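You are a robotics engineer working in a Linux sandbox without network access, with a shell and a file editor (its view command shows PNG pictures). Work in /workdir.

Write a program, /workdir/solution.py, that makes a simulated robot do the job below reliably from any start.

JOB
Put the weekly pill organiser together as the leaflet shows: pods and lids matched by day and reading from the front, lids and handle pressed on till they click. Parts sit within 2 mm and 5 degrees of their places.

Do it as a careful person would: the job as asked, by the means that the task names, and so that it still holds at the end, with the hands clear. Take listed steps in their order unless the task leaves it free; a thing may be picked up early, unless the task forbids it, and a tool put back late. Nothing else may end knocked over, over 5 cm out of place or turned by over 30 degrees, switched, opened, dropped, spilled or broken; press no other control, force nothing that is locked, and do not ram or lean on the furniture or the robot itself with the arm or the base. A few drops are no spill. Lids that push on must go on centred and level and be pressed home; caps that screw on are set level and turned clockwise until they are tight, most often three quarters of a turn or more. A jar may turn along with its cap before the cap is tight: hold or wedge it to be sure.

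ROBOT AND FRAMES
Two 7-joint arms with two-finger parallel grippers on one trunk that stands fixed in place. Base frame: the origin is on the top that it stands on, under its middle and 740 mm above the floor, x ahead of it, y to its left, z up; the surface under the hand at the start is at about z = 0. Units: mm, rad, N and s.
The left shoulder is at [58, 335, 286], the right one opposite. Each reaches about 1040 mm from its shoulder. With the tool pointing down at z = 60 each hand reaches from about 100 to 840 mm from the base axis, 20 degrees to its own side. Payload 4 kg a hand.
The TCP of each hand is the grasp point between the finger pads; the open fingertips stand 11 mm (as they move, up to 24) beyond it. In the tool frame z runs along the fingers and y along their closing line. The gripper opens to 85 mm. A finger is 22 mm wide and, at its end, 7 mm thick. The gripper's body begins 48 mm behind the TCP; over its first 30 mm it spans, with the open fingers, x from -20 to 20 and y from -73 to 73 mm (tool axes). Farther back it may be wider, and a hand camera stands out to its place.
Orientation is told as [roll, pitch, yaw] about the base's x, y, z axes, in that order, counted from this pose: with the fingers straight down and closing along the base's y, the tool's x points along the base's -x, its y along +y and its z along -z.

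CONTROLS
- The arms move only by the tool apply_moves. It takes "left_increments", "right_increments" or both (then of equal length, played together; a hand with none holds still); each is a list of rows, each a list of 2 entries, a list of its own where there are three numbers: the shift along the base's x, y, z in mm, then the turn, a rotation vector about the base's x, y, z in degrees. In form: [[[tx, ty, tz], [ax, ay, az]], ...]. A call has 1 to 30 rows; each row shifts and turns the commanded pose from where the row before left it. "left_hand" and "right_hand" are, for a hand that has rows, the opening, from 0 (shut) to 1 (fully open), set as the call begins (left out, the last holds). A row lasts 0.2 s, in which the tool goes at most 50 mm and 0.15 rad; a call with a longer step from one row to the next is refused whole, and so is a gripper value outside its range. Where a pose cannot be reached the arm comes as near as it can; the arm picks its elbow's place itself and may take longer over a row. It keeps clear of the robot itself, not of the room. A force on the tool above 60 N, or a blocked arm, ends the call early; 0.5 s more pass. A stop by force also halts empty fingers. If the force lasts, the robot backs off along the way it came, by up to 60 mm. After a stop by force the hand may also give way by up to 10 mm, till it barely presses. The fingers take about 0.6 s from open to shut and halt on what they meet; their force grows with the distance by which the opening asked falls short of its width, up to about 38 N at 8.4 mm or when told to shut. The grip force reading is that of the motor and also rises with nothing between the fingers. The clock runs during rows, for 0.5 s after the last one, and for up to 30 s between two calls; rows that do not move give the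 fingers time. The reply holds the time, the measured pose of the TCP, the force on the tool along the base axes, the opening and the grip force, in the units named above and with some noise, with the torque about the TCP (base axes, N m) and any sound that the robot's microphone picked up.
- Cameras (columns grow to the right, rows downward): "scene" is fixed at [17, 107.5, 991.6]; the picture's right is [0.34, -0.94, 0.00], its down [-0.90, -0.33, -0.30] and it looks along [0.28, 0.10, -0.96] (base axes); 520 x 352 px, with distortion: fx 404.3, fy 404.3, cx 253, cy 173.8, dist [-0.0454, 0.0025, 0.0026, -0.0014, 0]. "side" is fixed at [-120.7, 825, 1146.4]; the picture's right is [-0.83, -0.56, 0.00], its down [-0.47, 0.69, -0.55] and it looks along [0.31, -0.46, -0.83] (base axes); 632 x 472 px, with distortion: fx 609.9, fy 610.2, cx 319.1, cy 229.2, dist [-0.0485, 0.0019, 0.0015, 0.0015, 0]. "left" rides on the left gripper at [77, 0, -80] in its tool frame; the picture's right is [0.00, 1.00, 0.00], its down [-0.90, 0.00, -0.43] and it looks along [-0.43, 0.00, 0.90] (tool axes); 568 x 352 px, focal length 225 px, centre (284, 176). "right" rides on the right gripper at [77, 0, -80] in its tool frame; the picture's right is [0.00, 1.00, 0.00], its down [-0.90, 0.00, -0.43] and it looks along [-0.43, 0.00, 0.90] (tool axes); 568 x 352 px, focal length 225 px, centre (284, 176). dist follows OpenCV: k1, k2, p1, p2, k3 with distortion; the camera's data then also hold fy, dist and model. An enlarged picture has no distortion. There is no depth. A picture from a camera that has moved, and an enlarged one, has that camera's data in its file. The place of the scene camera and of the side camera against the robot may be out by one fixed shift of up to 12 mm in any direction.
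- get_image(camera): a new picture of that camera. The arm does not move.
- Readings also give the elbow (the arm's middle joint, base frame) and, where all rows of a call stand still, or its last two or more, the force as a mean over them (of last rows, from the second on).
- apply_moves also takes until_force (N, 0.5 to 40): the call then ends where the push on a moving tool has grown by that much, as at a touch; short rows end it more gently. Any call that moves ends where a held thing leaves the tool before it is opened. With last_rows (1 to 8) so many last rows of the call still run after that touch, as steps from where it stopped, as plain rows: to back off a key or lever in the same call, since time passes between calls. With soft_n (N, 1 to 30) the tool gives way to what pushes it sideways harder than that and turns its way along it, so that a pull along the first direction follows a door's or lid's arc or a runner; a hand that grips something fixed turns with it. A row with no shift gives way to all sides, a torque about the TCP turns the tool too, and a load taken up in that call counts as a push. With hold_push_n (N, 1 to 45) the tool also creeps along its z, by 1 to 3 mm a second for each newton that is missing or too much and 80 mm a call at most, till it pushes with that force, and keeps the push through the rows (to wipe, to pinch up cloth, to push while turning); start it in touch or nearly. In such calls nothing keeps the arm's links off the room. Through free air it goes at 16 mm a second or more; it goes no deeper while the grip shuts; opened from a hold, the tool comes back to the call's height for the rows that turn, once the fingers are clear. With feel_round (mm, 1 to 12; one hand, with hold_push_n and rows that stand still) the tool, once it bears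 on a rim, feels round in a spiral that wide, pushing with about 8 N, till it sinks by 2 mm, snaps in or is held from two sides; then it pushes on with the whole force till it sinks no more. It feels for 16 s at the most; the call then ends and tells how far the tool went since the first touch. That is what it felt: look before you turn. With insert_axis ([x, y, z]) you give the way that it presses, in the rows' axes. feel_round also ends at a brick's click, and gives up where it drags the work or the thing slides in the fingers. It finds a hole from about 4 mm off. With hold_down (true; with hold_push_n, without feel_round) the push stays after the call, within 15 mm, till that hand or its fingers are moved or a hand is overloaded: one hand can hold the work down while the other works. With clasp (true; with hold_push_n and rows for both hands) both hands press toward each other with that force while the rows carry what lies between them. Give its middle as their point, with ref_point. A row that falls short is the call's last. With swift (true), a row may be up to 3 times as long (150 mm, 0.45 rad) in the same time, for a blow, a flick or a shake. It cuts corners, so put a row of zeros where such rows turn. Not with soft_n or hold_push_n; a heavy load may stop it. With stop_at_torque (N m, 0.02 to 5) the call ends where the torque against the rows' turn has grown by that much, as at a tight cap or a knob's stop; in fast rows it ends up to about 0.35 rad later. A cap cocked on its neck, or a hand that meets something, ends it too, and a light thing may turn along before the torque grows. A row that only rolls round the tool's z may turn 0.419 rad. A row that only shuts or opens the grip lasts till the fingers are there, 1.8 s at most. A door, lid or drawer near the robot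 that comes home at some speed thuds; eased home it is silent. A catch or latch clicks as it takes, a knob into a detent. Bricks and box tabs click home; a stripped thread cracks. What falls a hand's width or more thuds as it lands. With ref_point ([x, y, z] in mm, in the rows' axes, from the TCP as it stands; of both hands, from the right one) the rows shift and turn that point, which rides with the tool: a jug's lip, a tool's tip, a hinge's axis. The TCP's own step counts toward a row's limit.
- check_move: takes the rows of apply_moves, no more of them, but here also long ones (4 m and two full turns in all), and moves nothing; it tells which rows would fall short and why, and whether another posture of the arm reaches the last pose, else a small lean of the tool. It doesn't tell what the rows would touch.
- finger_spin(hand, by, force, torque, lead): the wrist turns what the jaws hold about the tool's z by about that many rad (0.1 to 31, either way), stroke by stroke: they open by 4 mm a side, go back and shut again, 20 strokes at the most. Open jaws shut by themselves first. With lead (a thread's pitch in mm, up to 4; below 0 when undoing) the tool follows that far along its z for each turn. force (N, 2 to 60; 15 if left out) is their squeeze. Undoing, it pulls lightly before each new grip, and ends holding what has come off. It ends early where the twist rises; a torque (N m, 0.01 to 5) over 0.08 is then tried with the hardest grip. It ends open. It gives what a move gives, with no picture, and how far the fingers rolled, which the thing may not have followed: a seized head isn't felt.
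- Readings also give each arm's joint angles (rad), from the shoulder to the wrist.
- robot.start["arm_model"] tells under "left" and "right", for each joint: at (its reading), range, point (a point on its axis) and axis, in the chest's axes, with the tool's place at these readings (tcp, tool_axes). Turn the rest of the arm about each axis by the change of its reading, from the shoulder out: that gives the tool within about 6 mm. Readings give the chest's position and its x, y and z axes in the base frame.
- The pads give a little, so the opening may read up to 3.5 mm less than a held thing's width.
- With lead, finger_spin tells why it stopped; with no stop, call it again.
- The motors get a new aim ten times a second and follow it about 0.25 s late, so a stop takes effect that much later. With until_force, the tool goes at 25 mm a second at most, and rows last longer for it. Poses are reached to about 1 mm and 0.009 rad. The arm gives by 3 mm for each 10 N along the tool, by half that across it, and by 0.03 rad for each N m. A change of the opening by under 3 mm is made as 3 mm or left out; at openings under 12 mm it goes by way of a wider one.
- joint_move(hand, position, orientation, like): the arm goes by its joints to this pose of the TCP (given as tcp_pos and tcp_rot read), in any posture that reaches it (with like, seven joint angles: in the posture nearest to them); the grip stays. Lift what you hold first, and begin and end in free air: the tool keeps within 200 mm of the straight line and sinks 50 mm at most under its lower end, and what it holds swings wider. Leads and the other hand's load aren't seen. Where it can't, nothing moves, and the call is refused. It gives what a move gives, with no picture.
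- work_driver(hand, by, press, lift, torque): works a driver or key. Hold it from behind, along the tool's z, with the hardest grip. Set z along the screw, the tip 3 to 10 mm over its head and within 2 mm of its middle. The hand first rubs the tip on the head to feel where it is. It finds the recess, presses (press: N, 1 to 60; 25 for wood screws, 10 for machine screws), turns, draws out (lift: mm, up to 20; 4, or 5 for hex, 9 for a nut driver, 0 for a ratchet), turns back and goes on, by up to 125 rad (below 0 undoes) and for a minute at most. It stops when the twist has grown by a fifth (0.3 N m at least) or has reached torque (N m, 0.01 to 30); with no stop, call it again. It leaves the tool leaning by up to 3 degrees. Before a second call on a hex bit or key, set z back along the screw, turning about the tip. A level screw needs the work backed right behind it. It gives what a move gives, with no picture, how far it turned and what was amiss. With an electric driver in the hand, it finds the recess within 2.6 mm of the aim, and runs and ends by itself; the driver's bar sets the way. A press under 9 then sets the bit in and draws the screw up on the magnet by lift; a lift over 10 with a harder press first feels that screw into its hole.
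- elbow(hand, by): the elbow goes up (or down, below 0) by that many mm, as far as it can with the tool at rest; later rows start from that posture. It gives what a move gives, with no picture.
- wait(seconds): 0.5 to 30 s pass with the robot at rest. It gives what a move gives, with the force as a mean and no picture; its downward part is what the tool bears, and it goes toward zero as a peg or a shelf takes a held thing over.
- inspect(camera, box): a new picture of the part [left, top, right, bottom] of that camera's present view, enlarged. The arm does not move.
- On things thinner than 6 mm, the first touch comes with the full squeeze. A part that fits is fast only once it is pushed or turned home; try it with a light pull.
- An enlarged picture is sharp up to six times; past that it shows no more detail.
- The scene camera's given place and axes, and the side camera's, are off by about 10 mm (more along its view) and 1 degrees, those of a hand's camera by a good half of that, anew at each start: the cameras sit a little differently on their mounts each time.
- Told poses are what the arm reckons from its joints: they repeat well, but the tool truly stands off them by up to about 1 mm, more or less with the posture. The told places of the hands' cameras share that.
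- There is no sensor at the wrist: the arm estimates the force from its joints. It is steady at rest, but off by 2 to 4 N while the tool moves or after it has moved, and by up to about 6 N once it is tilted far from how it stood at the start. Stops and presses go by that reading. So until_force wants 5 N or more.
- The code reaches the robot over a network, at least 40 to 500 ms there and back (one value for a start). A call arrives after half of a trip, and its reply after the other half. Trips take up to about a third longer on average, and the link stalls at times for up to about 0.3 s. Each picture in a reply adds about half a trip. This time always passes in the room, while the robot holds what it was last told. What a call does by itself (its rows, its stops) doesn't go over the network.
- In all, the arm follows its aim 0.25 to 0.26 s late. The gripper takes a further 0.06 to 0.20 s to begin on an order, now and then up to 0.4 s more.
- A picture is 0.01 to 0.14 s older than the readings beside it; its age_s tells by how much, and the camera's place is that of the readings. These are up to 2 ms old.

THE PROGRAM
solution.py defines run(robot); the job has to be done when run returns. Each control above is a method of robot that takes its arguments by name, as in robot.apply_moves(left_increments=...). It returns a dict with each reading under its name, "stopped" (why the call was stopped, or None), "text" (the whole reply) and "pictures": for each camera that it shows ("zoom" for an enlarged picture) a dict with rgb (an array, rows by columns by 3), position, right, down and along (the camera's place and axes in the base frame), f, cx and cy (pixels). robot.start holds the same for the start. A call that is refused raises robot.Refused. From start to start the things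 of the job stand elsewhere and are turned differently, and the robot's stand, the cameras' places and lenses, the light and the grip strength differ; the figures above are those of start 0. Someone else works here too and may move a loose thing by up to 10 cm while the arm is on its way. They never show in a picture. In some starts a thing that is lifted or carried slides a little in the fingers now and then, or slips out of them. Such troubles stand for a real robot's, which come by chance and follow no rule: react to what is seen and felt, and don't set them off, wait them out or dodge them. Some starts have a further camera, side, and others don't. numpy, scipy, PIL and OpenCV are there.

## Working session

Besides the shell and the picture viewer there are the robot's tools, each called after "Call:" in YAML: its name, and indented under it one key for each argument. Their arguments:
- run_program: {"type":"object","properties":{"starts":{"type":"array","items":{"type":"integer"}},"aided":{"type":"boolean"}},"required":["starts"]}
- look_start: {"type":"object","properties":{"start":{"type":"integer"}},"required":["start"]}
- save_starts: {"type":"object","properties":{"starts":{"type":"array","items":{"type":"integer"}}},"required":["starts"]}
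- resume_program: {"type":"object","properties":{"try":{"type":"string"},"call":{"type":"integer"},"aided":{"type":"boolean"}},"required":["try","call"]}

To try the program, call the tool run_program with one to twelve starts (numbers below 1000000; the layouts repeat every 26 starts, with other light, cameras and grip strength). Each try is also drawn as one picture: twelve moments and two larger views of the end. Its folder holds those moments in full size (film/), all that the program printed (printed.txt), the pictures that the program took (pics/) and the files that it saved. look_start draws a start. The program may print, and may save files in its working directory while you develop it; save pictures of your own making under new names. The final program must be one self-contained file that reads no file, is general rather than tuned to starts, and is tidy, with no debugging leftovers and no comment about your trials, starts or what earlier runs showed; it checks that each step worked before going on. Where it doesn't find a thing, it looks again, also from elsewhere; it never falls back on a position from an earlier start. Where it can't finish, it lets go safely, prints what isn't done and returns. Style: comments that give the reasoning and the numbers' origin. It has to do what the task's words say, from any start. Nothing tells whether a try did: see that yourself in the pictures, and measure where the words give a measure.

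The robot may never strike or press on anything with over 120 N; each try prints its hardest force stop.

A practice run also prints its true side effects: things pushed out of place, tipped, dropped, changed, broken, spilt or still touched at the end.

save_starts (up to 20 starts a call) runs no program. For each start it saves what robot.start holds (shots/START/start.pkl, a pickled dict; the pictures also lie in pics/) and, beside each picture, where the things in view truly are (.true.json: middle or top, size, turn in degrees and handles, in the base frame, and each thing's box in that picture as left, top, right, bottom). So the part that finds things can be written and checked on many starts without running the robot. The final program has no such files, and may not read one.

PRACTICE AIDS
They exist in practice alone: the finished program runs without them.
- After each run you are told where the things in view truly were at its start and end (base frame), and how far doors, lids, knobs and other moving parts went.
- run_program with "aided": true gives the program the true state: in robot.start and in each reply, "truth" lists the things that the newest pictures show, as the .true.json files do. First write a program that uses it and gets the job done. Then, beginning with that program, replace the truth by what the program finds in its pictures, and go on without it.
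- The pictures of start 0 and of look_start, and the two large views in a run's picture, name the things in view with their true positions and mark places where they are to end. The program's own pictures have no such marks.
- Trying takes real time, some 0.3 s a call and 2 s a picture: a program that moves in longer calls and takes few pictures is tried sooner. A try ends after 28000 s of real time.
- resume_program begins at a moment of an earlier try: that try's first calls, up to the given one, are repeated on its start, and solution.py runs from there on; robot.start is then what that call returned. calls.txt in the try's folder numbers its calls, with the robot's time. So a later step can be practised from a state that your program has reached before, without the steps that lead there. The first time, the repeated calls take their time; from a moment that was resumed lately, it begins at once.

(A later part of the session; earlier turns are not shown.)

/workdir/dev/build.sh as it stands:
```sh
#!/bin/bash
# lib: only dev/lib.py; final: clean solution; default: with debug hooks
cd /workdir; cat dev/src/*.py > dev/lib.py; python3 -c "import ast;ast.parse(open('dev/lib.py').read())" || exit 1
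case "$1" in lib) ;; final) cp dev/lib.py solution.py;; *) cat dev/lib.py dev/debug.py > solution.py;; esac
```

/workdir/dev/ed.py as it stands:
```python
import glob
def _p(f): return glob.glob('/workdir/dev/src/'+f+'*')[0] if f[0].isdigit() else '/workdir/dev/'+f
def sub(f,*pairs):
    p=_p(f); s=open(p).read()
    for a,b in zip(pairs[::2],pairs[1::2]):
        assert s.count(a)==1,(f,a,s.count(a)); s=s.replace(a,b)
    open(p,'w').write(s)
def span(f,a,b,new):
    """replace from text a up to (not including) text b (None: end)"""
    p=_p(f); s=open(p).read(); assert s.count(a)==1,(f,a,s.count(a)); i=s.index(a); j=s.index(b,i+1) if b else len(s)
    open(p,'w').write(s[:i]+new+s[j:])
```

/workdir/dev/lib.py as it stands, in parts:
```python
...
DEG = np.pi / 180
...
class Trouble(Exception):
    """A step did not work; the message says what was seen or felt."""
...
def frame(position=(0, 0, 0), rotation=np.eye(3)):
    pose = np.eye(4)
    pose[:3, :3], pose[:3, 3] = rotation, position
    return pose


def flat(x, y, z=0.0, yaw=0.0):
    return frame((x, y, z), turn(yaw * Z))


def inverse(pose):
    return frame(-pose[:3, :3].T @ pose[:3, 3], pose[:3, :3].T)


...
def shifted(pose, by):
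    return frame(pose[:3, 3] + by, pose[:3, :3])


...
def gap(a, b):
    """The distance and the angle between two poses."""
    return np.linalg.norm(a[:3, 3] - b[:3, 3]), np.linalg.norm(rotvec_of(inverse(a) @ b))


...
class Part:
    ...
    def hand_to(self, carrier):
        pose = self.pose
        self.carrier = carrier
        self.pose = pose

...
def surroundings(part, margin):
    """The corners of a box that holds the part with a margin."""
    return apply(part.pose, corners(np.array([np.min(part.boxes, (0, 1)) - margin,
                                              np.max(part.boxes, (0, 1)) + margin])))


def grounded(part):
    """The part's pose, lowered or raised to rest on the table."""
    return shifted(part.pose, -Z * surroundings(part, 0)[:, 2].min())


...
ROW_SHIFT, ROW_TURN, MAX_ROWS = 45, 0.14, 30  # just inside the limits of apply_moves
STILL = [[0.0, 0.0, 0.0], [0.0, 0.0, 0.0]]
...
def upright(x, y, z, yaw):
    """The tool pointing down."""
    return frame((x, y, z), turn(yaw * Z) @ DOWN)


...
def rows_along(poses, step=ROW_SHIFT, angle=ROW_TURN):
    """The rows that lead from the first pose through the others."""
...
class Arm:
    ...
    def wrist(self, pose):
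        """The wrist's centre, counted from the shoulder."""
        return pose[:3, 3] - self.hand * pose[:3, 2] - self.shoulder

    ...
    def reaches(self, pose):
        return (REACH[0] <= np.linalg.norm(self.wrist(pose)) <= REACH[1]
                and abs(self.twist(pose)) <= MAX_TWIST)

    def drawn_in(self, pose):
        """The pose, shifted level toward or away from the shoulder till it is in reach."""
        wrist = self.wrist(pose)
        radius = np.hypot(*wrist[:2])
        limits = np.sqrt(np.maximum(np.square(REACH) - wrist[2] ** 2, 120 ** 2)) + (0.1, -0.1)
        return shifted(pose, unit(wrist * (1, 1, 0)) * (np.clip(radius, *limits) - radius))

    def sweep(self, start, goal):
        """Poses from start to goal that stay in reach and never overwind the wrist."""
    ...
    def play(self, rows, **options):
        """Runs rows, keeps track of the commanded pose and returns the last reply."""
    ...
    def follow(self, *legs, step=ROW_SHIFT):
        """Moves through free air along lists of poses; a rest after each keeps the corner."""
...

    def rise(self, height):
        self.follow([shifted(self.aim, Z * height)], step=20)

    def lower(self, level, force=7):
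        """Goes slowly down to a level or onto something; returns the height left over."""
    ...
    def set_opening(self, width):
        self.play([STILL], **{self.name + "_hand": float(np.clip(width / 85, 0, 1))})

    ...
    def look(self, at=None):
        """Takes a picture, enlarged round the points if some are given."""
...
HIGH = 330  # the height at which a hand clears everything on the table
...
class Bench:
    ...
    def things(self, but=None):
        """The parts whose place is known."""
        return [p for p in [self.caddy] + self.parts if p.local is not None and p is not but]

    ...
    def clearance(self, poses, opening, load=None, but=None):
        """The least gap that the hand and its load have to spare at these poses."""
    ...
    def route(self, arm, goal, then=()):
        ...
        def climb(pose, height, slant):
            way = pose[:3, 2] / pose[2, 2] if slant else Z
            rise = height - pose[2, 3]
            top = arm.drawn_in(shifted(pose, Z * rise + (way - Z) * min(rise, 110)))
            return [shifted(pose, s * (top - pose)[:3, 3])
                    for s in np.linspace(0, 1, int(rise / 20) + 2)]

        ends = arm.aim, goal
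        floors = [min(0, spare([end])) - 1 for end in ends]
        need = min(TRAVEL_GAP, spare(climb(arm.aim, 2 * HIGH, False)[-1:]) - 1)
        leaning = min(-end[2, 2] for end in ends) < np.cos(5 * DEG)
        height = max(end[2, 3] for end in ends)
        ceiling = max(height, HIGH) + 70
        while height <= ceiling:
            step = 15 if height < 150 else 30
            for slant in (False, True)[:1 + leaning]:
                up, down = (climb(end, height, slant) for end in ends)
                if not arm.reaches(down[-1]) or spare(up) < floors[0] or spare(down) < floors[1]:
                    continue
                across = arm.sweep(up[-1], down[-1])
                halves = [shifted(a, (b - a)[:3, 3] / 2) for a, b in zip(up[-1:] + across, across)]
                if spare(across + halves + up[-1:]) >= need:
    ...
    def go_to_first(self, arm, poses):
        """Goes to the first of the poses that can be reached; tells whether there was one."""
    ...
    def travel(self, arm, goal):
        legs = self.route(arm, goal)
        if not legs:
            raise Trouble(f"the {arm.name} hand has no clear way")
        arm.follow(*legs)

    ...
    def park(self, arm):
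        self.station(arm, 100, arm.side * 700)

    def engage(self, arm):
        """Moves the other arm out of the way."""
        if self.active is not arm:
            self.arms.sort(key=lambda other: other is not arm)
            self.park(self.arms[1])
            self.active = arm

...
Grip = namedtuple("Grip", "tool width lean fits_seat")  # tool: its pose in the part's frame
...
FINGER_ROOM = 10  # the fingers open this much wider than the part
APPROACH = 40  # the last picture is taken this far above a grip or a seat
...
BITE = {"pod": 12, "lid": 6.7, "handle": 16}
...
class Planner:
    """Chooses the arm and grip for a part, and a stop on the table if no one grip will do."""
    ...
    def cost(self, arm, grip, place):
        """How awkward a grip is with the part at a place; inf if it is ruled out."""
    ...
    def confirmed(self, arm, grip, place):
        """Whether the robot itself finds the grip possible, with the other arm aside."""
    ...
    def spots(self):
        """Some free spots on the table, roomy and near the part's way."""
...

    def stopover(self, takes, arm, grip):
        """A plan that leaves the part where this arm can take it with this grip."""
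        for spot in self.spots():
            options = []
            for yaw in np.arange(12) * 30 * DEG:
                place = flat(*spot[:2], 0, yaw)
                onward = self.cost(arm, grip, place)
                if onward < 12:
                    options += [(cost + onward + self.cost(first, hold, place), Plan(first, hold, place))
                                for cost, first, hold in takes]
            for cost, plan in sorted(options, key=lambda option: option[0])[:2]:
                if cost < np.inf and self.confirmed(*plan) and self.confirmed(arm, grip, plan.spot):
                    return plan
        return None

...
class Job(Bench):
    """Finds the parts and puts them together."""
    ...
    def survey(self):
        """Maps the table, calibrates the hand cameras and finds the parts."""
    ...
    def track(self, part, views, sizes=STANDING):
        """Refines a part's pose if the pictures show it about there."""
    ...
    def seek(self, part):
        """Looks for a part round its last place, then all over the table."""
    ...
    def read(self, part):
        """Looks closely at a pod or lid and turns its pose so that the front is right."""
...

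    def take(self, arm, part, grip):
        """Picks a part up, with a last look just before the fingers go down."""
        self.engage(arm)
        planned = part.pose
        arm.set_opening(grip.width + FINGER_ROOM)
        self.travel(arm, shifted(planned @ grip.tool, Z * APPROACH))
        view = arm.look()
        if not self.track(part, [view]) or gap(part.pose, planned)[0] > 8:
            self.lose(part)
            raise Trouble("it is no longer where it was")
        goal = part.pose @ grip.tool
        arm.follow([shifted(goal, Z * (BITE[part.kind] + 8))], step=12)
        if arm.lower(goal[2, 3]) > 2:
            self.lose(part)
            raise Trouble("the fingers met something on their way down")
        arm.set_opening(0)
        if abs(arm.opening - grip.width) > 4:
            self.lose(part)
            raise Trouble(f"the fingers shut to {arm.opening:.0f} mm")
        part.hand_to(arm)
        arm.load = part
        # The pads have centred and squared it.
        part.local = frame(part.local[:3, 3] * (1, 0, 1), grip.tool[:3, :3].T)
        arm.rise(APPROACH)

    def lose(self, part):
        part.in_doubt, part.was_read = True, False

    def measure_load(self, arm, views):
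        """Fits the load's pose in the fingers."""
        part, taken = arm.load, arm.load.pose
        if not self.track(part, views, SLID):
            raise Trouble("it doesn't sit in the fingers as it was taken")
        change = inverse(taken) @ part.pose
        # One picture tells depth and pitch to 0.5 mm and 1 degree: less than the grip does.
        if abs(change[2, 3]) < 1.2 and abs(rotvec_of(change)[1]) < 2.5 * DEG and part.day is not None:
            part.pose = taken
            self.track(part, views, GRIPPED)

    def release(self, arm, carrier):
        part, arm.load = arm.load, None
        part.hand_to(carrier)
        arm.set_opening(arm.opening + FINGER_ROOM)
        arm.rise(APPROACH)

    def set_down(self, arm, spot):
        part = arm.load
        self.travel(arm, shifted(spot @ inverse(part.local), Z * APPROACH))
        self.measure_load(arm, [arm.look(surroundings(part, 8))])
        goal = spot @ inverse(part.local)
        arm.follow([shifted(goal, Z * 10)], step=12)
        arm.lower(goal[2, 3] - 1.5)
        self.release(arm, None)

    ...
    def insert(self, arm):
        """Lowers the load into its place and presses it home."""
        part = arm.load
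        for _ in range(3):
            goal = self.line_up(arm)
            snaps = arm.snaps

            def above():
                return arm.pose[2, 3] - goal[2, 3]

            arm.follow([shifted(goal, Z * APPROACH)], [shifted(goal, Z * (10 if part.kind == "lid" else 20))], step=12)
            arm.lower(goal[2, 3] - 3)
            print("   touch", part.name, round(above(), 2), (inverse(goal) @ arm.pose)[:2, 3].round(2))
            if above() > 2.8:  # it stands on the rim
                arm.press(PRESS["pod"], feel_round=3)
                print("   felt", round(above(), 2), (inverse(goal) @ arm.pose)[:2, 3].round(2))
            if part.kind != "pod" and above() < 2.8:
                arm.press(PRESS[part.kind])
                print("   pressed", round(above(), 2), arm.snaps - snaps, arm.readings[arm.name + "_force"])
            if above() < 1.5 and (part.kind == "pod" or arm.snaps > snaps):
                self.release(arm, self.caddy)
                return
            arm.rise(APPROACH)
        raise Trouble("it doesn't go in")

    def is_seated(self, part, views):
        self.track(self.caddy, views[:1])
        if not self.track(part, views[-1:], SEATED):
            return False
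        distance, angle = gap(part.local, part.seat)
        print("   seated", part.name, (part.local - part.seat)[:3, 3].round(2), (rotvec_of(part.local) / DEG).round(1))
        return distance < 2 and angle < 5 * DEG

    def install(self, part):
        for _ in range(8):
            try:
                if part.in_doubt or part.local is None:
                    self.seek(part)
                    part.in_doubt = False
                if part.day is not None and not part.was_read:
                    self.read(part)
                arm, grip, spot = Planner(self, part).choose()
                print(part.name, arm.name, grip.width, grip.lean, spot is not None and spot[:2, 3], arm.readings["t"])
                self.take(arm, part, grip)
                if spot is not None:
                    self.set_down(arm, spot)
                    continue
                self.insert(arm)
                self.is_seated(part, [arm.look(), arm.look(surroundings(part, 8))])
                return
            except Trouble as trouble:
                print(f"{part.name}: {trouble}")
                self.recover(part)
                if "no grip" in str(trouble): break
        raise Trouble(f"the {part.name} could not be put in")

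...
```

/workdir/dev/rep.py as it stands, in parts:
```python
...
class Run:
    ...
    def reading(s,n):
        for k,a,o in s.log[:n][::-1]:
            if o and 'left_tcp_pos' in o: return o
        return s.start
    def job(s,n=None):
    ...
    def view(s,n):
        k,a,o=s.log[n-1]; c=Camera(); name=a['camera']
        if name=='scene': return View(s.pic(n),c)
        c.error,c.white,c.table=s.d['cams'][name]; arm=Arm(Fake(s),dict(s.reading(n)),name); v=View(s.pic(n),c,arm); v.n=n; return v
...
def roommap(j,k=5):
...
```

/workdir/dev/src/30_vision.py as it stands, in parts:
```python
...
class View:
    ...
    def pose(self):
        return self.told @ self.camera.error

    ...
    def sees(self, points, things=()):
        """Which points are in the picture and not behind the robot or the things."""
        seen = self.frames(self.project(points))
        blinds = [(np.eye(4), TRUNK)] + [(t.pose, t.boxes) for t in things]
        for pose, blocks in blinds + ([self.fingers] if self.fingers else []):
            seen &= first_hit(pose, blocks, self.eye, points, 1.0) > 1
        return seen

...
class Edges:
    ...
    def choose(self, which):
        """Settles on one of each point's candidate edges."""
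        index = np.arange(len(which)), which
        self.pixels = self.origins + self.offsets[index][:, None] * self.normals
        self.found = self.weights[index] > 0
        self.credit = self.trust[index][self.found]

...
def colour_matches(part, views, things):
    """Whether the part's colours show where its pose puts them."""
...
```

Call:
run_program:
  starts: [0,5,8,17]

```text
start 0: the program ran to its end; ended at 514 s after 428 calls; force stops 0; side effects: none; picture: runs/010_start0/film.png
truly, at the start (base frame, mm): pill caddy middle [202.0, 222.0, 9.0], turned -87.0 degrees; red day pod middle [161.0, 487.0, 14.0], turned -11.0 degrees; orange day pod middle [497.0, 470.0, 14.0], turned -89.0 degrees; yellow day pod middle [232.0, 412.0, 14.0], turned -87.0 degrees; green day pod middle [275.0, 478.0, 14.0], turned -70.0 degrees; blue day pod middle [293.0, 551.0, 14.0], turned -70.0 degrees; purple day pod middle [340.0, 407.0, 14.0], turned -90.0 degrees; pink day pod middle [350.0, 473.0, 14.0], turned -75.0 degrees; red pod lid middle [324.0, -116.0, 7.0], turned -126.0 degrees; orange pod lid middle [415.0, 53.0, 7.0], turned -102.0 degrees; yellow pod lid middle [168.0, -5.0, 7.0], turned -68.0 degrees; green pod lid middle [338.0, -8.0, 7.0], turned -58.0 degrees; blue pod lid middle [494.0, -59.0, 7.0], turned -16.0 degrees; purple pod lid middle [489.0, 24.0, 7.0], turned -97.0 degrees; pink pod lid middle [251.0, -102.0, 7.0], turned -97.0 degrees; caddy handle middle [353.0, 234.0, 32.0], turned 111.0 degrees
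truly, at the end (base frame, mm): pill caddy middle [202.0, 221.0, 9.0], turned -87.0 degrees; red day pod middle [203.0, 329.0, 19.0], turned -87.0 degrees; orange day pod middle [205.0, 294.0, 19.0], turned -87.0 degrees; yellow day pod middle [206.0, 257.0, 19.0], turned -87.0 degrees; green day pod middle [208.0, 221.0, 19.0], turned -87.0 degrees; blue day pod middle [293.0, 551.0, 14.0], turned -70.0 degrees; purple day pod middle [340.0, 407.0, 14.0], turned -90.0 degrees; pink day pod middle [350.0, 473.0, 14.0], turned -75.0 degrees; orange pod lid middle [415.0, 53.0, 7.0], turned -102.0 degrees; yellow pod lid middle [168.0, -5.0, 7.0], turned -68.0 degrees; green pod lid middle [338.0, -8.0, 7.0], turned -58.0 degrees; blue pod lid middle [494.0, -59.0, 7.0], turned -16.0 degrees; purple pod lid middle [489.0, 24.0, 7.0], turned -97.0 degrees; pink pod lid middle [251.0, -102.0, 7.0], turned -97.0 degrees; caddy handle middle [353.0, 234.0, 32.0], turned 111.0 degrees; spout cap middle [284.0, 660.0, 10.0], turned -90.0 degrees

start 5: the program ran to its end; ended at 467 s after 308 calls; force stops 0; side effects: week lid mon is still touched; picture: runs/010_start5/film.png
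truly, at the start (base frame, mm): pill caddy middle [232.0, 1.0, 9.0], turned -97.0 degrees; red day pod middle [122.0, 214.0, 14.0], turned -51.0 degrees; orange day pod middle [502.0, 284.0, 14.0], turned 66.0 degrees; yellow day pod middle [241.0, 203.0, 14.0], turned -88.0 degrees; green day pod middle [296.0, 310.0, 14.0], turned -132.0 degrees; blue day pod middle [407.0, 304.0, 14.0], turned -81.0 degrees; purple day pod middle [310.0, 200.0, 14.0], turned -170.0 degrees; pink day pod middle [413.0, 220.0, 14.0], turned -113.0 degrees; red pod lid middle [320.0, -264.0, 7.0], turned -99.0 degrees; orange pod lid middle [412.0, -213.0, 7.0], turned -92.0 degrees; yellow pod lid middle [124.0, -137.0, 7.0], turned -101.0 degrees; green pod lid middle [247.0, -196.0, 7.0], turned -96.0 degrees; blue pod lid middle [544.0, -258.0, 7.0], turned -20.0 degrees; purple pod lid middle [460.0, -283.0, 7.0], turned -119.0 degrees; pink pod lid middle [201.0, -314.0, 7.0], turned -73.0 degrees; caddy handle middle [406.0, -29.0, 32.0], turned -103.0 degrees
truly, at the end (base frame, mm): pill caddy middle [233.0, 2.0, 9.0], turned -97.0 degrees; red day pod middle [300.0, -451.0, 295.0], turned 153.0 degrees; orange day pod middle [248.0, 73.0, 19.0], turned -97.0 degrees; yellow day pod middle [244.0, 38.0, 19.0], turned -97.0 degrees; green day pod middle [239.0, 2.0, 19.0], turned -97.0 degrees; blue day pod middle [235.0, -34.0, 19.0], turned -97.0 degrees; purple day pod middle [230.0, -70.0, 19.0], turned -97.0 degrees; pink day pod middle [226.0, -105.0, 19.0], turned -97.0 degrees; red pod lid middle [300.0, -451.0, 310.0], turned 153.0 degrees; orange pod lid middle [412.0, -213.0, 7.0], turned -92.0 degrees; yellow pod lid middle [124.0, -137.0, 7.0], turned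 -101.0 degrees; green pod lid middle [247.0, -196.0, 7.0], turned -96.0 degrees; blue pod lid middle [544.0, -258.0, 7.0], turned -20.0 degrees; purple pod lid middle [460.0, -283.0, 7.0], turned -119.0 degrees; pink pod lid middle [201.0, -314.0, 7.0], turned -73.0 degrees; caddy handle middle [406.0, -29.0, 32.0], turned -103.0 degrees

start 8: the program ran to its end; ended at 430 s after 305 calls; force stops 0; side effects: week lid mon is still touched; picture: runs/010_start8/film.png
truly, at the start (base frame, mm): pill caddy middle [224.0, 12.0, 9.0], turned -49.0 degrees; red day pod middle [188.0, 286.0, 14.0], turned -66.0 degrees; orange day pod middle [489.0, 300.0, 14.0], turned -88.0 degrees; yellow day pod middle [209.0, 218.0, 14.0], turned -108.0 degrees; green day pod middle [281.0, 285.0, 14.0], turned -131.0 degrees; blue day pod middle [374.0, 283.0, 14.0], turned -110.0 degrees; purple day pod middle [328.0, 205.0, 14.0], turned -84.0 degrees; pink day pod middle [444.0, 212.0, 14.0], turned -107.0 degrees; red pod lid middle [312.0, -293.0, 7.0], turned -101.0 degrees; orange pod lid middle [472.0, -181.0, 7.0], turned -103.0 degrees; yellow pod lid middle [119.0, -172.0, 7.0], turned -91.0 degrees; green pod lid middle [249.0, -191.0, 7.0], turned -124.0 degrees; blue pod lid middle [487.0, -267.0, 7.0], turned -67.0 degrees; purple pod lid middle [369.0, -204.0, 7.0], turned -107.0 degrees; pink pod lid middle [220.0, -276.0, 7.0], turned -48.0 degrees; caddy handle middle [433.0, 30.0, 32.0], turned -84.0 degrees
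truly, at the end (base frame, mm): pill caddy middle [225.0, 11.0, 9.0], turned -49.0 degrees; red day pod middle [99.0, 702.0, 295.0], turned 84.0 degrees; orange day pod middle [181.0, 69.0, 19.0], turned -49.0 degrees; yellow day pod middle [206.0, 42.0, 19.0], turned -49.0 degrees; green day pod middle [229.0, 15.0, 19.0], turned -48.0 degrees; blue day pod middle [253.0, -12.0, 19.0], turned -48.0 degrees; purple day pod middle [277.0, -39.0, 19.0], turned -48.0 degrees; pink day pod middle [301.0, -66.0, 19.0], turned -49.0 degrees; red pod lid middle [99.0, 702.0, 310.0], turned 84.0 degrees; orange pod lid middle [472.0, -181.0, 7.0], turned -103.0 degrees; yellow pod lid middle [119.0, -172.0, 7.0], turned -91.0 degrees; green pod lid middle [249.0, -191.0, 7.0], turned -124.0 degrees; blue pod lid middle [487.0, -267.0, 7.0], turned -67.0 degrees; purple pod lid middle [369.0, -204.0, 7.0], turned -107.0 degrees; pink pod lid middle [220.0, -276.0, 7.0], turned -48.0 degrees; caddy handle middle [433.0, 30.0, 32.0], turned -84.0 degrees

start 17: the program ran to its end; ended at 492 s after 314 calls; force stops 0; side effects: week lid mon is still touched; picture: runs/010_start17/film.png
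truly, at the start (base frame, mm): pill caddy middle [329.0, -17.0, 9.0], turned -88.0 degrees; red day pod middle [136.0, 270.0, 14.0], turned -105.0 degrees; orange day pod middle [489.0, 275.0, 14.0], turned -68.0 degrees; yellow day pod middle [125.0, 137.0, 14.0], turned -86.0 degrees; green day pod middle [239.0, 206.0, 14.0], turned -94.0 degrees; blue day pod middle [298.0, 316.0, 14.0], turned -105.0 degrees; purple day pod middle [333.0, 211.0, 14.0], turned -75.0 degrees; pink day pod middle [457.0, 190.0, 14.0], turned -88.0 degrees; red pod lid middle [329.0, -266.0, 7.0], turned -109.0 degrees; orange pod lid middle [404.0, -220.0, 7.0], turned -82.0 degrees; yellow pod lid middle [243.0, -182.0, 7.0], turned -100.0 degrees; green pod lid middle [316.0, -201.0, 7.0], turned -85.0 degrees; blue pod lid middle [501.0, -250.0, 7.0], turned -72.0 degrees; purple pod lid middle [409.0, -317.0, 7.0], turned -103.0 degrees; pink pod lid middle [135.0, -274.0, 7.0], turned -81.0 degrees; caddy handle middle [440.0, -27.0, 32.0], turned -83.0 degrees
truly, at the end (base frame, mm): pill caddy middle [329.0, -18.0, 9.0], turned -88.0 degrees; red day pod middle [300.0, -449.0, 294.0], turned 153.0 degrees; orange day pod middle [333.0, 53.0, 19.0], turned -89.0 degrees; yellow day pod middle [334.0, 18.0, 19.0], turned -88.0 degrees; green day pod middle [335.0, -19.0, 19.0], turned -88.0 degrees; blue day pod middle [336.0, -54.0, 19.0], turned -88.0 degrees; purple day pod middle [337.0, -91.0, 19.0], turned -88.0 degrees; pink day pod middle [338.0, -127.0, 19.0], turned -88.0 degrees; red pod lid middle [300.0, -449.0, 309.0], turned 153.0 degrees; orange pod lid middle [404.0, -220.0, 7.0], turned -82.0 degrees; yellow pod lid middle [243.0, -182.0, 7.0],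 turned -100.0 degrees; green pod lid middle [316.0, -201.0, 7.0], turned -85.0 degrees; blue pod lid middle [501.0, -250.0, 7.0], turned -72.0 degrees; purple pod lid middle [409.0, -317.0, 7.0], turned -103.0 degrees; pink pod lid middle [135.0, -274.0, 7.0], turned -81.0 degrees; caddy handle middle [440.0, -27.0, 32.0], turned -83.0 degrees
```

```bash
cd /workdir; for s in 0 5; do grep -v '^$' runs/010_start$s/printed.txt | cut -c1-150; done; for s in 8 17; do grep -v '^$' runs/010_start$s/printed.txt | grep -v seated | tail -9| cut -c1-150; done; cd dev; cat > /tmp/q.py <<'E'
import sys; sys.path.insert(0,'/workdir/dev')
from rep import *
for s in (5,8):
  r=Run(f'010_start{s}')
  for i,(k,a,o) in enumerate(r.log):
    if a.get('hold_push_n',0)>20:
        for j in (i-1,i): print(j+1,[l for l in r.log[j][2]['text'].split('\n') if not re.match('(left|right)_(joint|elbow|ft|tcp_rot)|chest',l)])
E
python3 /tmp/q.py
```

```text
survey 79 157.4 missing []
MON pod left 32.0 12 [420. 255.] 176.8
MON pod right 50.0 0 False 215.9
   touch MON pod 10.54 [0.69 0.55]
  ! 130 stopped in row 8 (right hand): it sank and bears again, or is held from two sides; the commanded pose is now the measured one
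   felt -0.06 [-0.8   0.57]
   seated MON pod [-0.85  0.3   0.04] [-0.1  1.5  0.2]
TUE pod left 32.0 0 [420. 255.] 265.0
TUE pod right 50.0 0 False 299.2
   track 181 TUE pod SLID True [-1.24  0.15  0.44] [0.   0.3  0.01]
   touch TUE pod 0.3 [0.62 0.68]
   seated TUE pod [-0.32  0.32  0.02] [-0.1  0.1 -0.1]
WED pod right 50.0 12 False 330.1
   track 204 WED pod SLID True [-1.24 -0.22  0.51] [ 0.    0.28 -0.02]
   touch WED pod 0.37 [0.73 0.27]
   seated WED pod [-0.4   0.15  0.31] [-0.2  0.1 -0.2]
THU pod left 32.0 0 [315. 150.] 375.6
THU pod right 50.0 0 False 414.6
   touch THU pod 0.14 [ 0.27 -0.1 ]
   seated THU pod [-0.02 -0.34  0.09] [-0.1 -0.1  0.3]
FRI pod: no grip is free
Not finished: the FRI pod could not be put in
END {'check_move': 236, 'apply_moves': 133, 'get_image': 37, 'elbow': 6, 'inspect': 16} cpu 51
survey 87 169.3 missing []
MON pod right 50.0 12 False 174.7
   touch MON pod -0.51 [0.28 0.06]
   seated MON pod [-0.25  0.31 -0.62] [-0.2 -0.7  0. ]
TUE pod left 50.0 0 False 220.7
   touch TUE pod 0.23 [-0.05 -0.48]
   seated TUE pod [0.03 0.21 0.16] [-0.1  0.   0.3]
WED pod right 50.0 0 False 261.3
   touch WED pod 11.27 [1.29 0.08]
  ! 163 stopped in row 8 (right hand): it sank and bears again, or is held from two sides; the commanded pose is now the measured one
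   felt 0.37 [2.38 0.56]
   seated WED pod [-0.65  0.21  0.07] [-0.4  0.3 -0.2]
THU pod right 50.0 0 False 294.1
   touch THU pod -0.65 [-0.1  -0.27]
   seated THU pod [-0.26 -0.03 -0.45] [-0.   0.9  0. ]
FRI pod left 50.0 0 False 326.9
   touch FRI pod 0.47 [-0.02 -0.86]
   seated FRI pod [-0.15  0.13  0.17] [-0.   0.1 -0.1]
SAT pod right 50.0 0 False 366.7
   track 238 SAT pod SLID True [0.65 1.43 0.24] [-0.    1.33 -0.1 ]
   touch SAT pod -0.01 [-0.57  0.6 ]
   seated SAT pod [ 0.21  0.03 -0.19] [-0.2  0.7  0.4]
SUN pod right 50.0 0 False 396.1
   touch SUN pod -0.03 [0.76 0.51]
   seated SUN pod [-0.15  0.21 -0.1 ] [-0.2 -0.   0.1]
MON lid right 50.0 0 False 421.9
   track 285 MON lid SLID True [-0.11  1.01 -1.82] [-0.   -0.27  0.21]
   touch MON lid -0.36 [-0.13  0.14]
   pressed -2.26 1 [-2.7, -4.7, 26.9]
MON lid: the right hand fell 14 mm short
MON lid right 50.0 0 False 448.2
   track 306 MON pod  False [-0. -0. -0.] [-0. -0.  0.]
MON lid: its pod can't be made out
Not finished: still holding
END {'check_move': 74, 'apply_moves': 153, 'get_image': 48, 'elbow': 9, 'inspect': 24} cpu 37
MON lid left 50.0 0 False 374.9
   touch MON lid 0.02 [-0.09 -1.02]
   pressed -1.38 1 [-0.8, 3.8, 25.4]
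MON lid: the left hand fell 7 mm short
MON lid left 50.0 0 False 409.3
   track 302 MON pod  False [0. 0. 0.] [ 0.  0. -0.]
MON lid: its pod can't be made out
Not finished: still holding
END {'check_move': 75, 'apply_moves': 149, 'get_image': 47, 'elbow': 10, 'inspect': 24} cpu 36
MON lid right 50.0 0 False 440.4
   touch MON lid 0.41 [-0.29 -0.08]
   pressed -1.29 1 [-3.6, -7.3, 28.0]
MON lid: the right hand fell 14 mm short
MON lid right 50.0 0 False 469.9
   track 311 MON pod  False [ 0. -0. -0.] [-0.  0.  0.]
MON lid: its pod can't be made out
Not finished: still holding
END {'check_move': 78, 'apply_moves': 155, 'get_image': 48, 'elbow': 8, 'inspect': 25} cpu 39
287 ['t: 440.4', 'left_tcp_pos: [100.0, 699.4, 329.7]', 'left_force: [-0.5, -1.0, 0.2]', 'left_width: 59.5', 'left_finger_force: 0.0', 'right_tcp_pos: [252.5, 108.2, 57.0]', 'right_force: [0.5, 0.6, 2.6]', 'right_width: 50.0', 'right_finger_force: 38.2', "right joints allow a turn about the tool's z of: [4.189, -3.665]", "stopped in row 5 (right hand): the force on the tool changed by as much as was asked; the commanded pose now lies on the row's line, as far along as the tool got"]
288 ['t: 442.6', 'left_tcp_pos: [99.9, 699.4, 329.8]', 'left_force: [-0.4, -1.1, 0.3]', 'left_mean force: [-0.44, -1.01, 0.23]', 'left_width: 59.5', 'left_finger_force: 0.0', 'right_tcp_pos: [252.6, 109.2, 55.1]', 'right_force: [-2.7, -4.7, 26.9]', 'right_mean force: [-2.52, -3.8, 23.64]', 'right_width: 50.0', 'right_finger_force: 38.5', "right joints allow a turn about the tool's z of: [4.189, -3.665]", 'heard: snap']
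283 ['t: 401.7', 'left_tcp_pos: [158.7, 94.5, 55.7]', 'left_force: [1.0, 0.7, 2.6]', 'left_width: 50.0', 'left_finger_force: 40.8', 'right_tcp_pos: [300.4, -450.2, 330.3]', 'right_force: [-1.0, 0.1, 3.2]', 'right_width: 59.6', 'right_finger_force: 0.2', "left joints allow a turn about the tool's z of: [3.142, -0.349]", "stopped in row 5 (left hand): the force on the tool changed by as much as was asked; the commanded pose now lies on the row's line, as far along as the tool got"]
284 ['t: 403.9', 'left_tcp_pos: [158.5, 94.1, 54.3]', 'left_force: [-0.8, 3.8, 25.4]', 'left_mean force: [-0.76, 4.12, 24.78]', 'left_width: 50.0', 'left_finger_force: 40.8', 'right_tcp_pos: [300.4, -450.3, 330.3]', 'right_force: [-1.0, 0.1, 3.1]', 'right_mean force: [-1.01, 0.08, 3.16]', 'right_width: 59.6', 'right_finger_force: 0.1', "left joints allow a turn about the tool's z of: [3.142, -0.175]", 'heard: snap']
```

```bash
cd /workdir/dev; cat > show.py <<'E'
import sys; sys.path.insert(0,'/workdir/dev')
from rep import *
r=Run(sys.argv[1]); lo,hi=int(sys.argv[2]),int(sys.argv[3])
for i in range(lo-1,min(hi,len(r.log))):
    k,a,o=r.log[i]
    if o is None: print(i+1,k,'REFUSED'); continue
    if k in('apply_moves','elbow','joint_move'):
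        n=a.get('hand') or [x for x in a if 'incre' in x][0].split('_')[0]
        rows=np.array(a.get(n+'_increments',[[[0]*3]*2]))
        print(i+1,k[:5],n[0],len(rows),rows.sum(0).ravel().round(1),{x:y for x,y in a.items() if 'incre' not in x},'->',o[n+'_tcp_pos'],o[n+'_tcp_rot'],'F',o[n+'_force'],'w',o[n+'_width'],[l[:110] for l in o['text'].split('\n') if not re.match('(left|right)[_ ]|chest|t:',l)])
    elif k=='check_move': print(i+1,'check',o['text'][:130])
    else: print(i+1,k,a['camera'])
E
python3 show.py 010_start5 285 293; python3 show.py 010_start8 283 287
```

```text
285 inspect right
286 apply r 7 [  1.1  18.2 -28.    0.3  -0.   -0.2] {} -> [252.8, 107.9, 67.3] [-0.001, 0.005, -1.684] F [-0.6, 0.6, 1.4] w 50.0 []
287 apply r 5 [  0.   0. -13.   0.   0.   0.] {'until_force': 7} -> [252.5, 108.2, 57.0] [-0.001, 0.005, -1.684] F [0.5, 0.6, 2.6] w 50.0 ['stopped in row 5 (right hand): the force on the tool changed by as much as was asked; the commanded pose now l']
288 apply r 8 [0. 0. 0. 0. 0. 0.] {'hold_push_n': 28, 'insert_axis': [0, 0, -1]} -> [252.6, 109.2, 55.1] [0.0, 0.009, -1.686] F [-2.7, -4.7, 26.9] w 50.0 ['heard: snap']
289 apply r 1 [0. 0. 0. 0. 0. 0.] {'right_hand': 0.7058823529411765} -> [252.6, 109.1, 55.6] [0.0, 0.009, -1.686] F [-0.5, 0.7, 1.0] w 60.0 []
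290 apply r 3 [ 0.  0. 40.  0.  0.  0.] {} -> [252.5, 107.8, 81.4] [0.002, 0.009, -1.686] F [-1.4, 0.7, 0.1] w 60.0 []
291 apply r 1 [0. 0. 0. 0. 0. 0.] {'right_hand': 0.8235294117647058} -> [252.5, 107.7, 81.2] [0.002, 0.009, -1.686] F [-1.4, 0.6, 0.0] w 70.0 []
292 apply r 3 [ 0.  0. 40.  0.  0.  0.] {} -> [252.2, 107.3, 121.4] [0.002, 0.009, -1.686] F [0.0, 1.0, 0.3] w 70.0 []
293 check every row is in reach
283 apply l 5 [  0.   0. -13.   0.   0.   0.] {'until_force': 7} -> [158.7, 94.5, 55.7] [-0.003, -0.004, 2.286] F [1.0, 0.7, 2.6] w 50.0 ['stopped in row 5 (left hand): the force on the tool changed by as much as was asked; the commanded pose now li']
284 apply l 8 [0. 0. 0. 0. 0. 0.] {'hold_push_n': 28, 'insert_axis': [0, 0, -1]} -> [158.5, 94.1, 54.3] [0.002, -0.002, 2.292] F [-0.8, 3.8, 25.4] w 50.0 ['heard: snap']
285 apply l 1 [0. 0. 0. 0. 0. 0.] {'left_hand': 0.7058823529411765} -> [158.3, 94.0, 54.7] [0.002, -0.002, 2.292] F [1.9, 1.1, 1.0] w 59.6 []
286 apply l 3 [ 0.  0. 40.  0.  0.  0.] {} -> [158.6, 93.4, 87.2] [0.002, -0.002, 2.292] F [0.1, -0.4, -1.8] w 59.6 []
287 apply l 1 [0. 0. 0. 0. 0. 0.] {'left_hand': 0.8188235294117646} -> [158.6, 93.4, 87.0] [0.002, -0.002, 2.292] F [0.2, -0.5, -1.8] w 69.6 []
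```

```bash
cd /workdir/dev; cat > /tmp/q.py <<'E'
import sys; sys.path.insert(0,'/workdir/dev')
from rep import *
import collections
r=Run('010_start0'); n=[e['n'] for e in r.ev][-1]; print(n)
c=collections.Counter(); ex={}
for i,(k,a,o) in enumerate(r.log):
    if k=='check_move' and o and i>=n:
        t=re.sub(r'-?\d+(\.\d+)?(, )?','',o['text']); c[t]+=1; ex.setdefault(t,(i+1,len(list(a.values())[0]),o['text']))
for t,m in c.most_common(7): print(m,ex[t][:2],repr(ex[t][2][:300]))
o=r.reading(n); print({k:v for k,v in o.items() if 'tcp' in k or 'joint' in k})
j=r.job(n); cv2.imwrite('a.png',roommap(j,4))
E
python3 /tmp/q.py; python3 show.py 010_start0 262 290 | cut -c1-200
```

```text
268
77 (269, 27) 'left hand would fall short: row 14, 15, 16, 17, 18, 19, 20, 21, 22, 23, 24, 25, 26, 27 (row 14: the arm would meet the other arm; short by 8.0 mm and 0.087 rad; no clear posture reaches the last pose from here; it does with the tool turned by [0.175, 0.192, 0.035] rad about the base axes)'
62 (285, 9) 'left hand would fall short: row 8 (row 8: the arm would meet the other arm; short by 148.0 mm and 0.0 rad; another posture of the arm reaches the last pose)'
11 (277, 1) 'every row is in reach'
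4 (358, 19) 'left hand would fall short: row 8, 9, 10, 11, 12, 13, 14, 15, 16, 17, 18, 19 (row 8: the arm would meet the other arm; short by 19.0 mm and 0.105 rad; no clear posture reaches the last pose from here)'
{'left_tcp_pos': [100.9, 700.2, 329.9], 'left_tcp_rot': [-0.004, -0.002, -1.681], 'left_joint angles': [0.761, -0.253, 2.037, 1.641, 0.232, 1.393, -0.213], 'right_tcp_pos': [222.3, 325.8, 169.9], 'right_tcp_rot': [-0.002, -0.002, -0.52], 'right_joint angles': [1.203, 1.084, -0.522, 0.583, 0.457, 1.543, 1.141], "right joints allow a turn about the tool's z of": [4.363, 0.0]}
262 apply r 1 [0. 0. 0. 0. 0. 0.] {'right_hand': 0.7058823529411765} -> [208.3, 221.3, 42.3] [-0.005, 0.002, -1.516] F [-1.6, 0.3, 2.4] w 60.1 []
263 apply r 3 [ 0.  0. 40.  0.  0.  0.] {} -> [207.6, 221.0, 78.8] [-0.005, 0.004, -1.516] F [-0.3, 0.0, 0.8] w 60.1 []
264 get_image right
265 inspect right
266 check every row is in reach
267 apply r 14 [ 14.  105.7  90.7   0.1  -0.4  56.9] {} -> [222.3, 325.8, 169.9] [-0.002, -0.002, -0.52] F [-1.0, 0.2, 0.8] w 60.1 []
268 inspect right
269 check left hand would fall short: row 14, 15, 16, 17, 18, 19, 20, 21, 22, 23, 24, 25, 26, 27 (row 14: the arm would meet the other arm; 
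270 check left hand would fall short: row 14, 15, 16, 17, 18, 19, 20, 21, 22, 23, 24, 25, 26, 27 (row 14: the arm would meet the other arm; 
271 check left hand would fall short: row 14, 15, 16, 17, 18, 19, 20, 21, 22, 23, 24, 25, 26, 27, 28 (row 14: the arm would meet the other a
272 check left hand would fall short: row 14, 15, 16, 17, 18, 19, 20, 21, 22, 23, 24, 25, 26, 27, 28 (row 14: the arm would meet the other a
273 check left hand would fall short: row 14, 15, 16, 17, 18, 19, 20, 21, 22, 23, 24, 25, 26, 27 (row 14: the arm would meet the other arm; 
274 check left hand would fall short: row 13, 14, 15, 16, 17, 18, 19, 20, 21, 22, 23, 24, 25, 26, 27 (row 13: the arm would meet the other a
275 check left hand would fall short: row 14, 15, 16, 17, 18, 19, 20, 21, 22, 23, 24, 25, 26, 27, 28 (row 14: the arm would meet the other a
276 check left hand would fall short: row 13, 14, 15, 16, 17, 18, 19, 20, 21, 22, 23, 24, 25, 26, 27, 28 (row 13: the arm would meet the oth
277 check every row is in reach
278 apply l 2 [-1.3 -0.2  0.   0.1 -0.2  0.3] {} -> [99.8, 700.0, 329.9] [-0.004, -0.002, -1.681] F [-1.3, -0.2, -0.5] w 41.8 []
279 check left hand would fall short: row 13, 14, 15, 16, 17, 18, 19, 20, 21, 22, 23, 24, 25, 26, 27 (row 13: the arm would meet the other a
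280 check left hand would fall short: row 14, 15, 16, 17, 18, 19, 20, 21, 22, 23, 24, 25, 26, 27, 28 (row 14: the arm would meet the other a
281 check left hand would fall short: row 12, 13, 14, 15, 16, 17, 18, 19, 20, 21, 22, 23, 24, 25, 26, 27, 28 (row 12: the arm would meet the
282 check every row is in reach
283 apply l 1 [0. 0. 0. 0. 0. 0.] {} -> [99.8, 700.0, 329.9] [-0.004, -0.003, -1.681] F [-1.4, -0.2, -0.5] w 41.8 []
284 check every row is in reach
285 check left hand would fall short: row 8 (row 8: the arm would meet the other arm; short by 148.0 mm and 0.0 rad; another posture of the 
286 check left hand would fall short: row 9 (row 9: the arm would meet the other arm; short by 127.0 mm and 0.0 rad; another posture of the 
287 check left hand would fall short: row 11, 12 (row 11: the arm would meet the other arm; short by 241.0 mm and 0.0 rad; another posture o
288 check left hand would fall short: row 12 (row 12: the arm would meet the other arm; short by 158.0 mm and 0.0 rad; another posture of th
289 check left hand would fall short: row 24, 25 (row 24: the arm would meet the other arm; short by 241.0 mm and 0.0 rad; another posture o
290 check left hand would fall short: row 25, 26 (row 25: the arm would meet the other arm; short by 254.0 mm and 0.0 rad; another posture o
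```

View /workdir/dev/a.png

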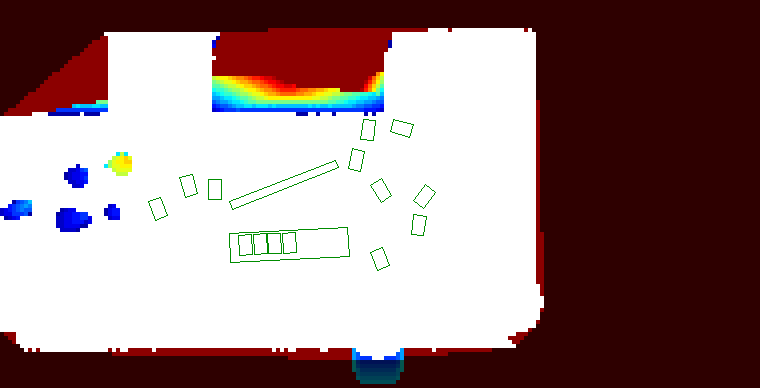

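```bash
cd /workdir/dev; cat > /tmp/q.py <<'E'
import sys; sys.path.insert(0,'/workdir/dev')
from rep import *
r=Run('010_start0'); j=r.job(268); a=j.arms[1]
print(a.name,a.shoulder,a.hand,a.upper,a.fore,np.linalg.norm(a.wrist(a.aim)))
for h in (170,200,250,330,400,660):
    p=a.drawn_in(shifted(a.aim,Z*(h-170))); print(h,p[:3,3],j.clearance([p],a.opening))
g=upright(300,-450,330,np.arctan2(115,-242)); print(a.reaches(g),j.clearance([g],60))
top=a.drawn_in(shifted(a.aim,Z*160))
print([round(j.clearance([p],60)) for p in a.sweep(top,g)])
E
python3 /tmp/q.py
```

```text
right [  60.  -330.   285.7] 309.5007915983415 420.7905179540052 314.4540347968205 703.5400881923423
170 [222.3 325.8 169.9] 9.992475092302953
200 [222.18 325.31 199.9 ] 9.693340281723323
250 [217.71 307.2  249.9 ] 0.6646308683787367
330 [208.28 268.99 329.9 ] 50.76941639288252
400 [197.32 224.6  399.9 ] 108.19537098952833
660 [ 107.83 -137.99  659.9 ] 61.29795278797809
True -150.5181586473025
[51, 57, 67, 82, 100, 124, 132, 131, 134, 137, 141, 147, 156, 169, 166, 155, 127, 92, 59, 27, -3, -41, -66, -96, -124, -151]
```

```bash
cd /workdir/dev; cat > /tmp/e.py <<'E'
from ed import *
sub('50','''    def rise(self, height):
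        self.follow([shifted(self.aim, Z * height)], step=20)
''','''    def rise(self, height, step=ROW_SHIFT):
        """Goes straight up. A press leaves the commanded pose up to 20 mm under the true one."""
        goal = shifted(self.aim, Z * height)
        reply = self.play(rows_along([self.aim, goal], step) + [STILL])
        if reply["stopped"]:
            raise Trouble(reply["stopped"])
        if gap(self.pose, goal)[0] > 1.2:
            self.aim = self.pose
            self.follow([goal])
''')
sub('60','''            rise = height - pose[2, 3]
''','''            rise = max(height - pose[2, 3], 0)
''','''        height = max(end[2, 3] for end in ends)
        ceiling = max(height, HIGH) + 70
''','''        height, ceiling = min(end[2, 3] for end in ends), HIGH + 90
''','''climb(arm.aim, 2 * HIGH, False)''','''climb(arm.aim, HIGH, False)''')
span('70','    def take(self','    def lose(','''    def take(self, arm, part, grip):
        """Picks a part up, with a last look just before the fingers go down."""
        self.engage(arm)
        planned, views = part.pose, []
        hover = shifted(planned @ grip.tool, Z * APPROACH)
        arm.set_opening(grip.width + FINGER_ROOM)
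        if part.kind == "handle":  # neither of its ends shows from above its middle
            self.go_to_first(arm, (shifted(hover, s * planned[:3, 0]) for s in (90, -90, 60, -60)))
            views.append(arm.look())
        self.travel(arm, hover)
        views.append(arm.look())
        self.notice(views[-1])
        if not self.track(part, views) or gap(part.pose, planned)[0] > 8:
            self.lose(part)
            raise Trouble("it is no longer where it was")
        part.pose = grounded(part)
        goal = part.pose @ grip.tool
        arm.follow([shifted(goal, Z * (BITE[part.kind] + 8))], step=12)
        if arm.lower(goal[2, 3]) > 2:
            self.lose(part)
            raise Trouble("the fingers met something on their way down")
        arm.set_opening(0)
        if abs(arm.opening - grip.width) > 4:
            self.lose(part)
            raise Trouble(f"the fingers shut to {arm.opening:.0f} mm")
        part.hand_to(arm)
        arm.load = part
        # The pads have centred and squared it.
        part.local = frame(part.local[:3, 3] * (1, 0, 1), grip.tool[:3, :3].T)
        arm.rise(APPROACH, 20)

    def notice(self, view):
        """Notes the loose parts that a picture no longer shows in their places."""
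        for part in self.things(self.caddy):
            if (part.carrier is None and view.sees(surroundings(part, 0), self.things(part)).sum() > 3
                    and gap(view.pose, part.pose)[0] < 400
                    and not colour_matches(part, [view], self.things())):
                print("   noticed", part.name)
                self.lose(part)

''')
span('70','''            if above() < 1.5 and (part''','''                self.release(arm, self.caddy)''','''            if above() < 2 if part.kind == "pod" else arm.snaps > snaps:
''')
span('70','    def install(self',None,'''    def attempt(self, part):
        """Carries a part to its seat or to a stop on the way; tells whether it is home."""
        for lost in self.parts:
            if lost.in_doubt:
                self.seek(lost)
                lost.in_doubt = False
        if part.day is not None and not part.was_read:
            self.read(part)
        arm, grip, spot = Planner(self, part).choose()
        print(part.name, arm.name, grip.width, grip.lean, spot is not None and spot[:2, 3], arm.readings["t"])
        self.take(arm, part, grip)
        if spot is not None:
            self.set_down(arm, spot)
            return False
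        self.insert(arm)
        self.is_seated(part, [arm.look(), arm.look(surroundings(part, 8))])
        return True

    def install(self, part):
        for _ in range(8):
            try:
                if self.attempt(part):
                    return
            except Trouble as trouble:
                print(f"{part.name}: {trouble}")
                self.let_go(self.active)
                if "no grip" in str(trouble): break
        raise Trouble(f"the {part.name} could not be put in")

    def let_go(self, arm):
        """Leaves the hand empty and in free air, whatever went wrong."""
        part = arm.load
        if part and arm.opening > 5:
            for spot in Planner(self, part).resting_places(arm):
                with suppress(Trouble):
                    self.set_down(arm, spot)
                break
        if arm.load:
            part.hand_to(None)
            part.pose, arm.load = grounded(part), None
            self.lose(part)
        arm.set_opening(arm.opening + FINGER_ROOM)
        if arm.pose[2, 3] < 100:
            arm.rise(APPROACH)


def run(robot):
    job = Job(robot)
    try:
        job.survey()
        for part in job.parts:
            job.install(part)
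    except Trouble as trouble:
        print("Not finished:", trouble)
    job.park(job.active)
''')
sub('70','''        self.measure_load(arm, [arm.look(surroundings(part, 8))])
        goal = spot''','''        with suppress(Trouble):  # the table is found by touch in any case
            self.measure_load(arm, [arm.look(surroundings(part, 8))])
        goal = spot''')
sub('65','''    def stopover(''','''    def resting_places(self, arm):
        """Poses on the table at which an arm can leave the part that it holds."""
        grip = Grip(inverse(self.part.local), arm.opening, 0, False)
        places = [flat(*spot[:2], 0, yaw) for spot in self.spots() for yaw in np.arange(12) * 30 * DEG]
        options = sorted(((self.cost(arm, grip, place) + gap(place, self.part.pose)[0] / 20, place)
                          for place in places), key=lambda option: option[0])
        return (place for cost, place in options if cost < np.inf and self.confirmed(arm, grip, place))

    def stopover(''')
E
PYTHONPATH=. python3 /tmp/e.py; ./build.sh
```

```text
(no output)
```

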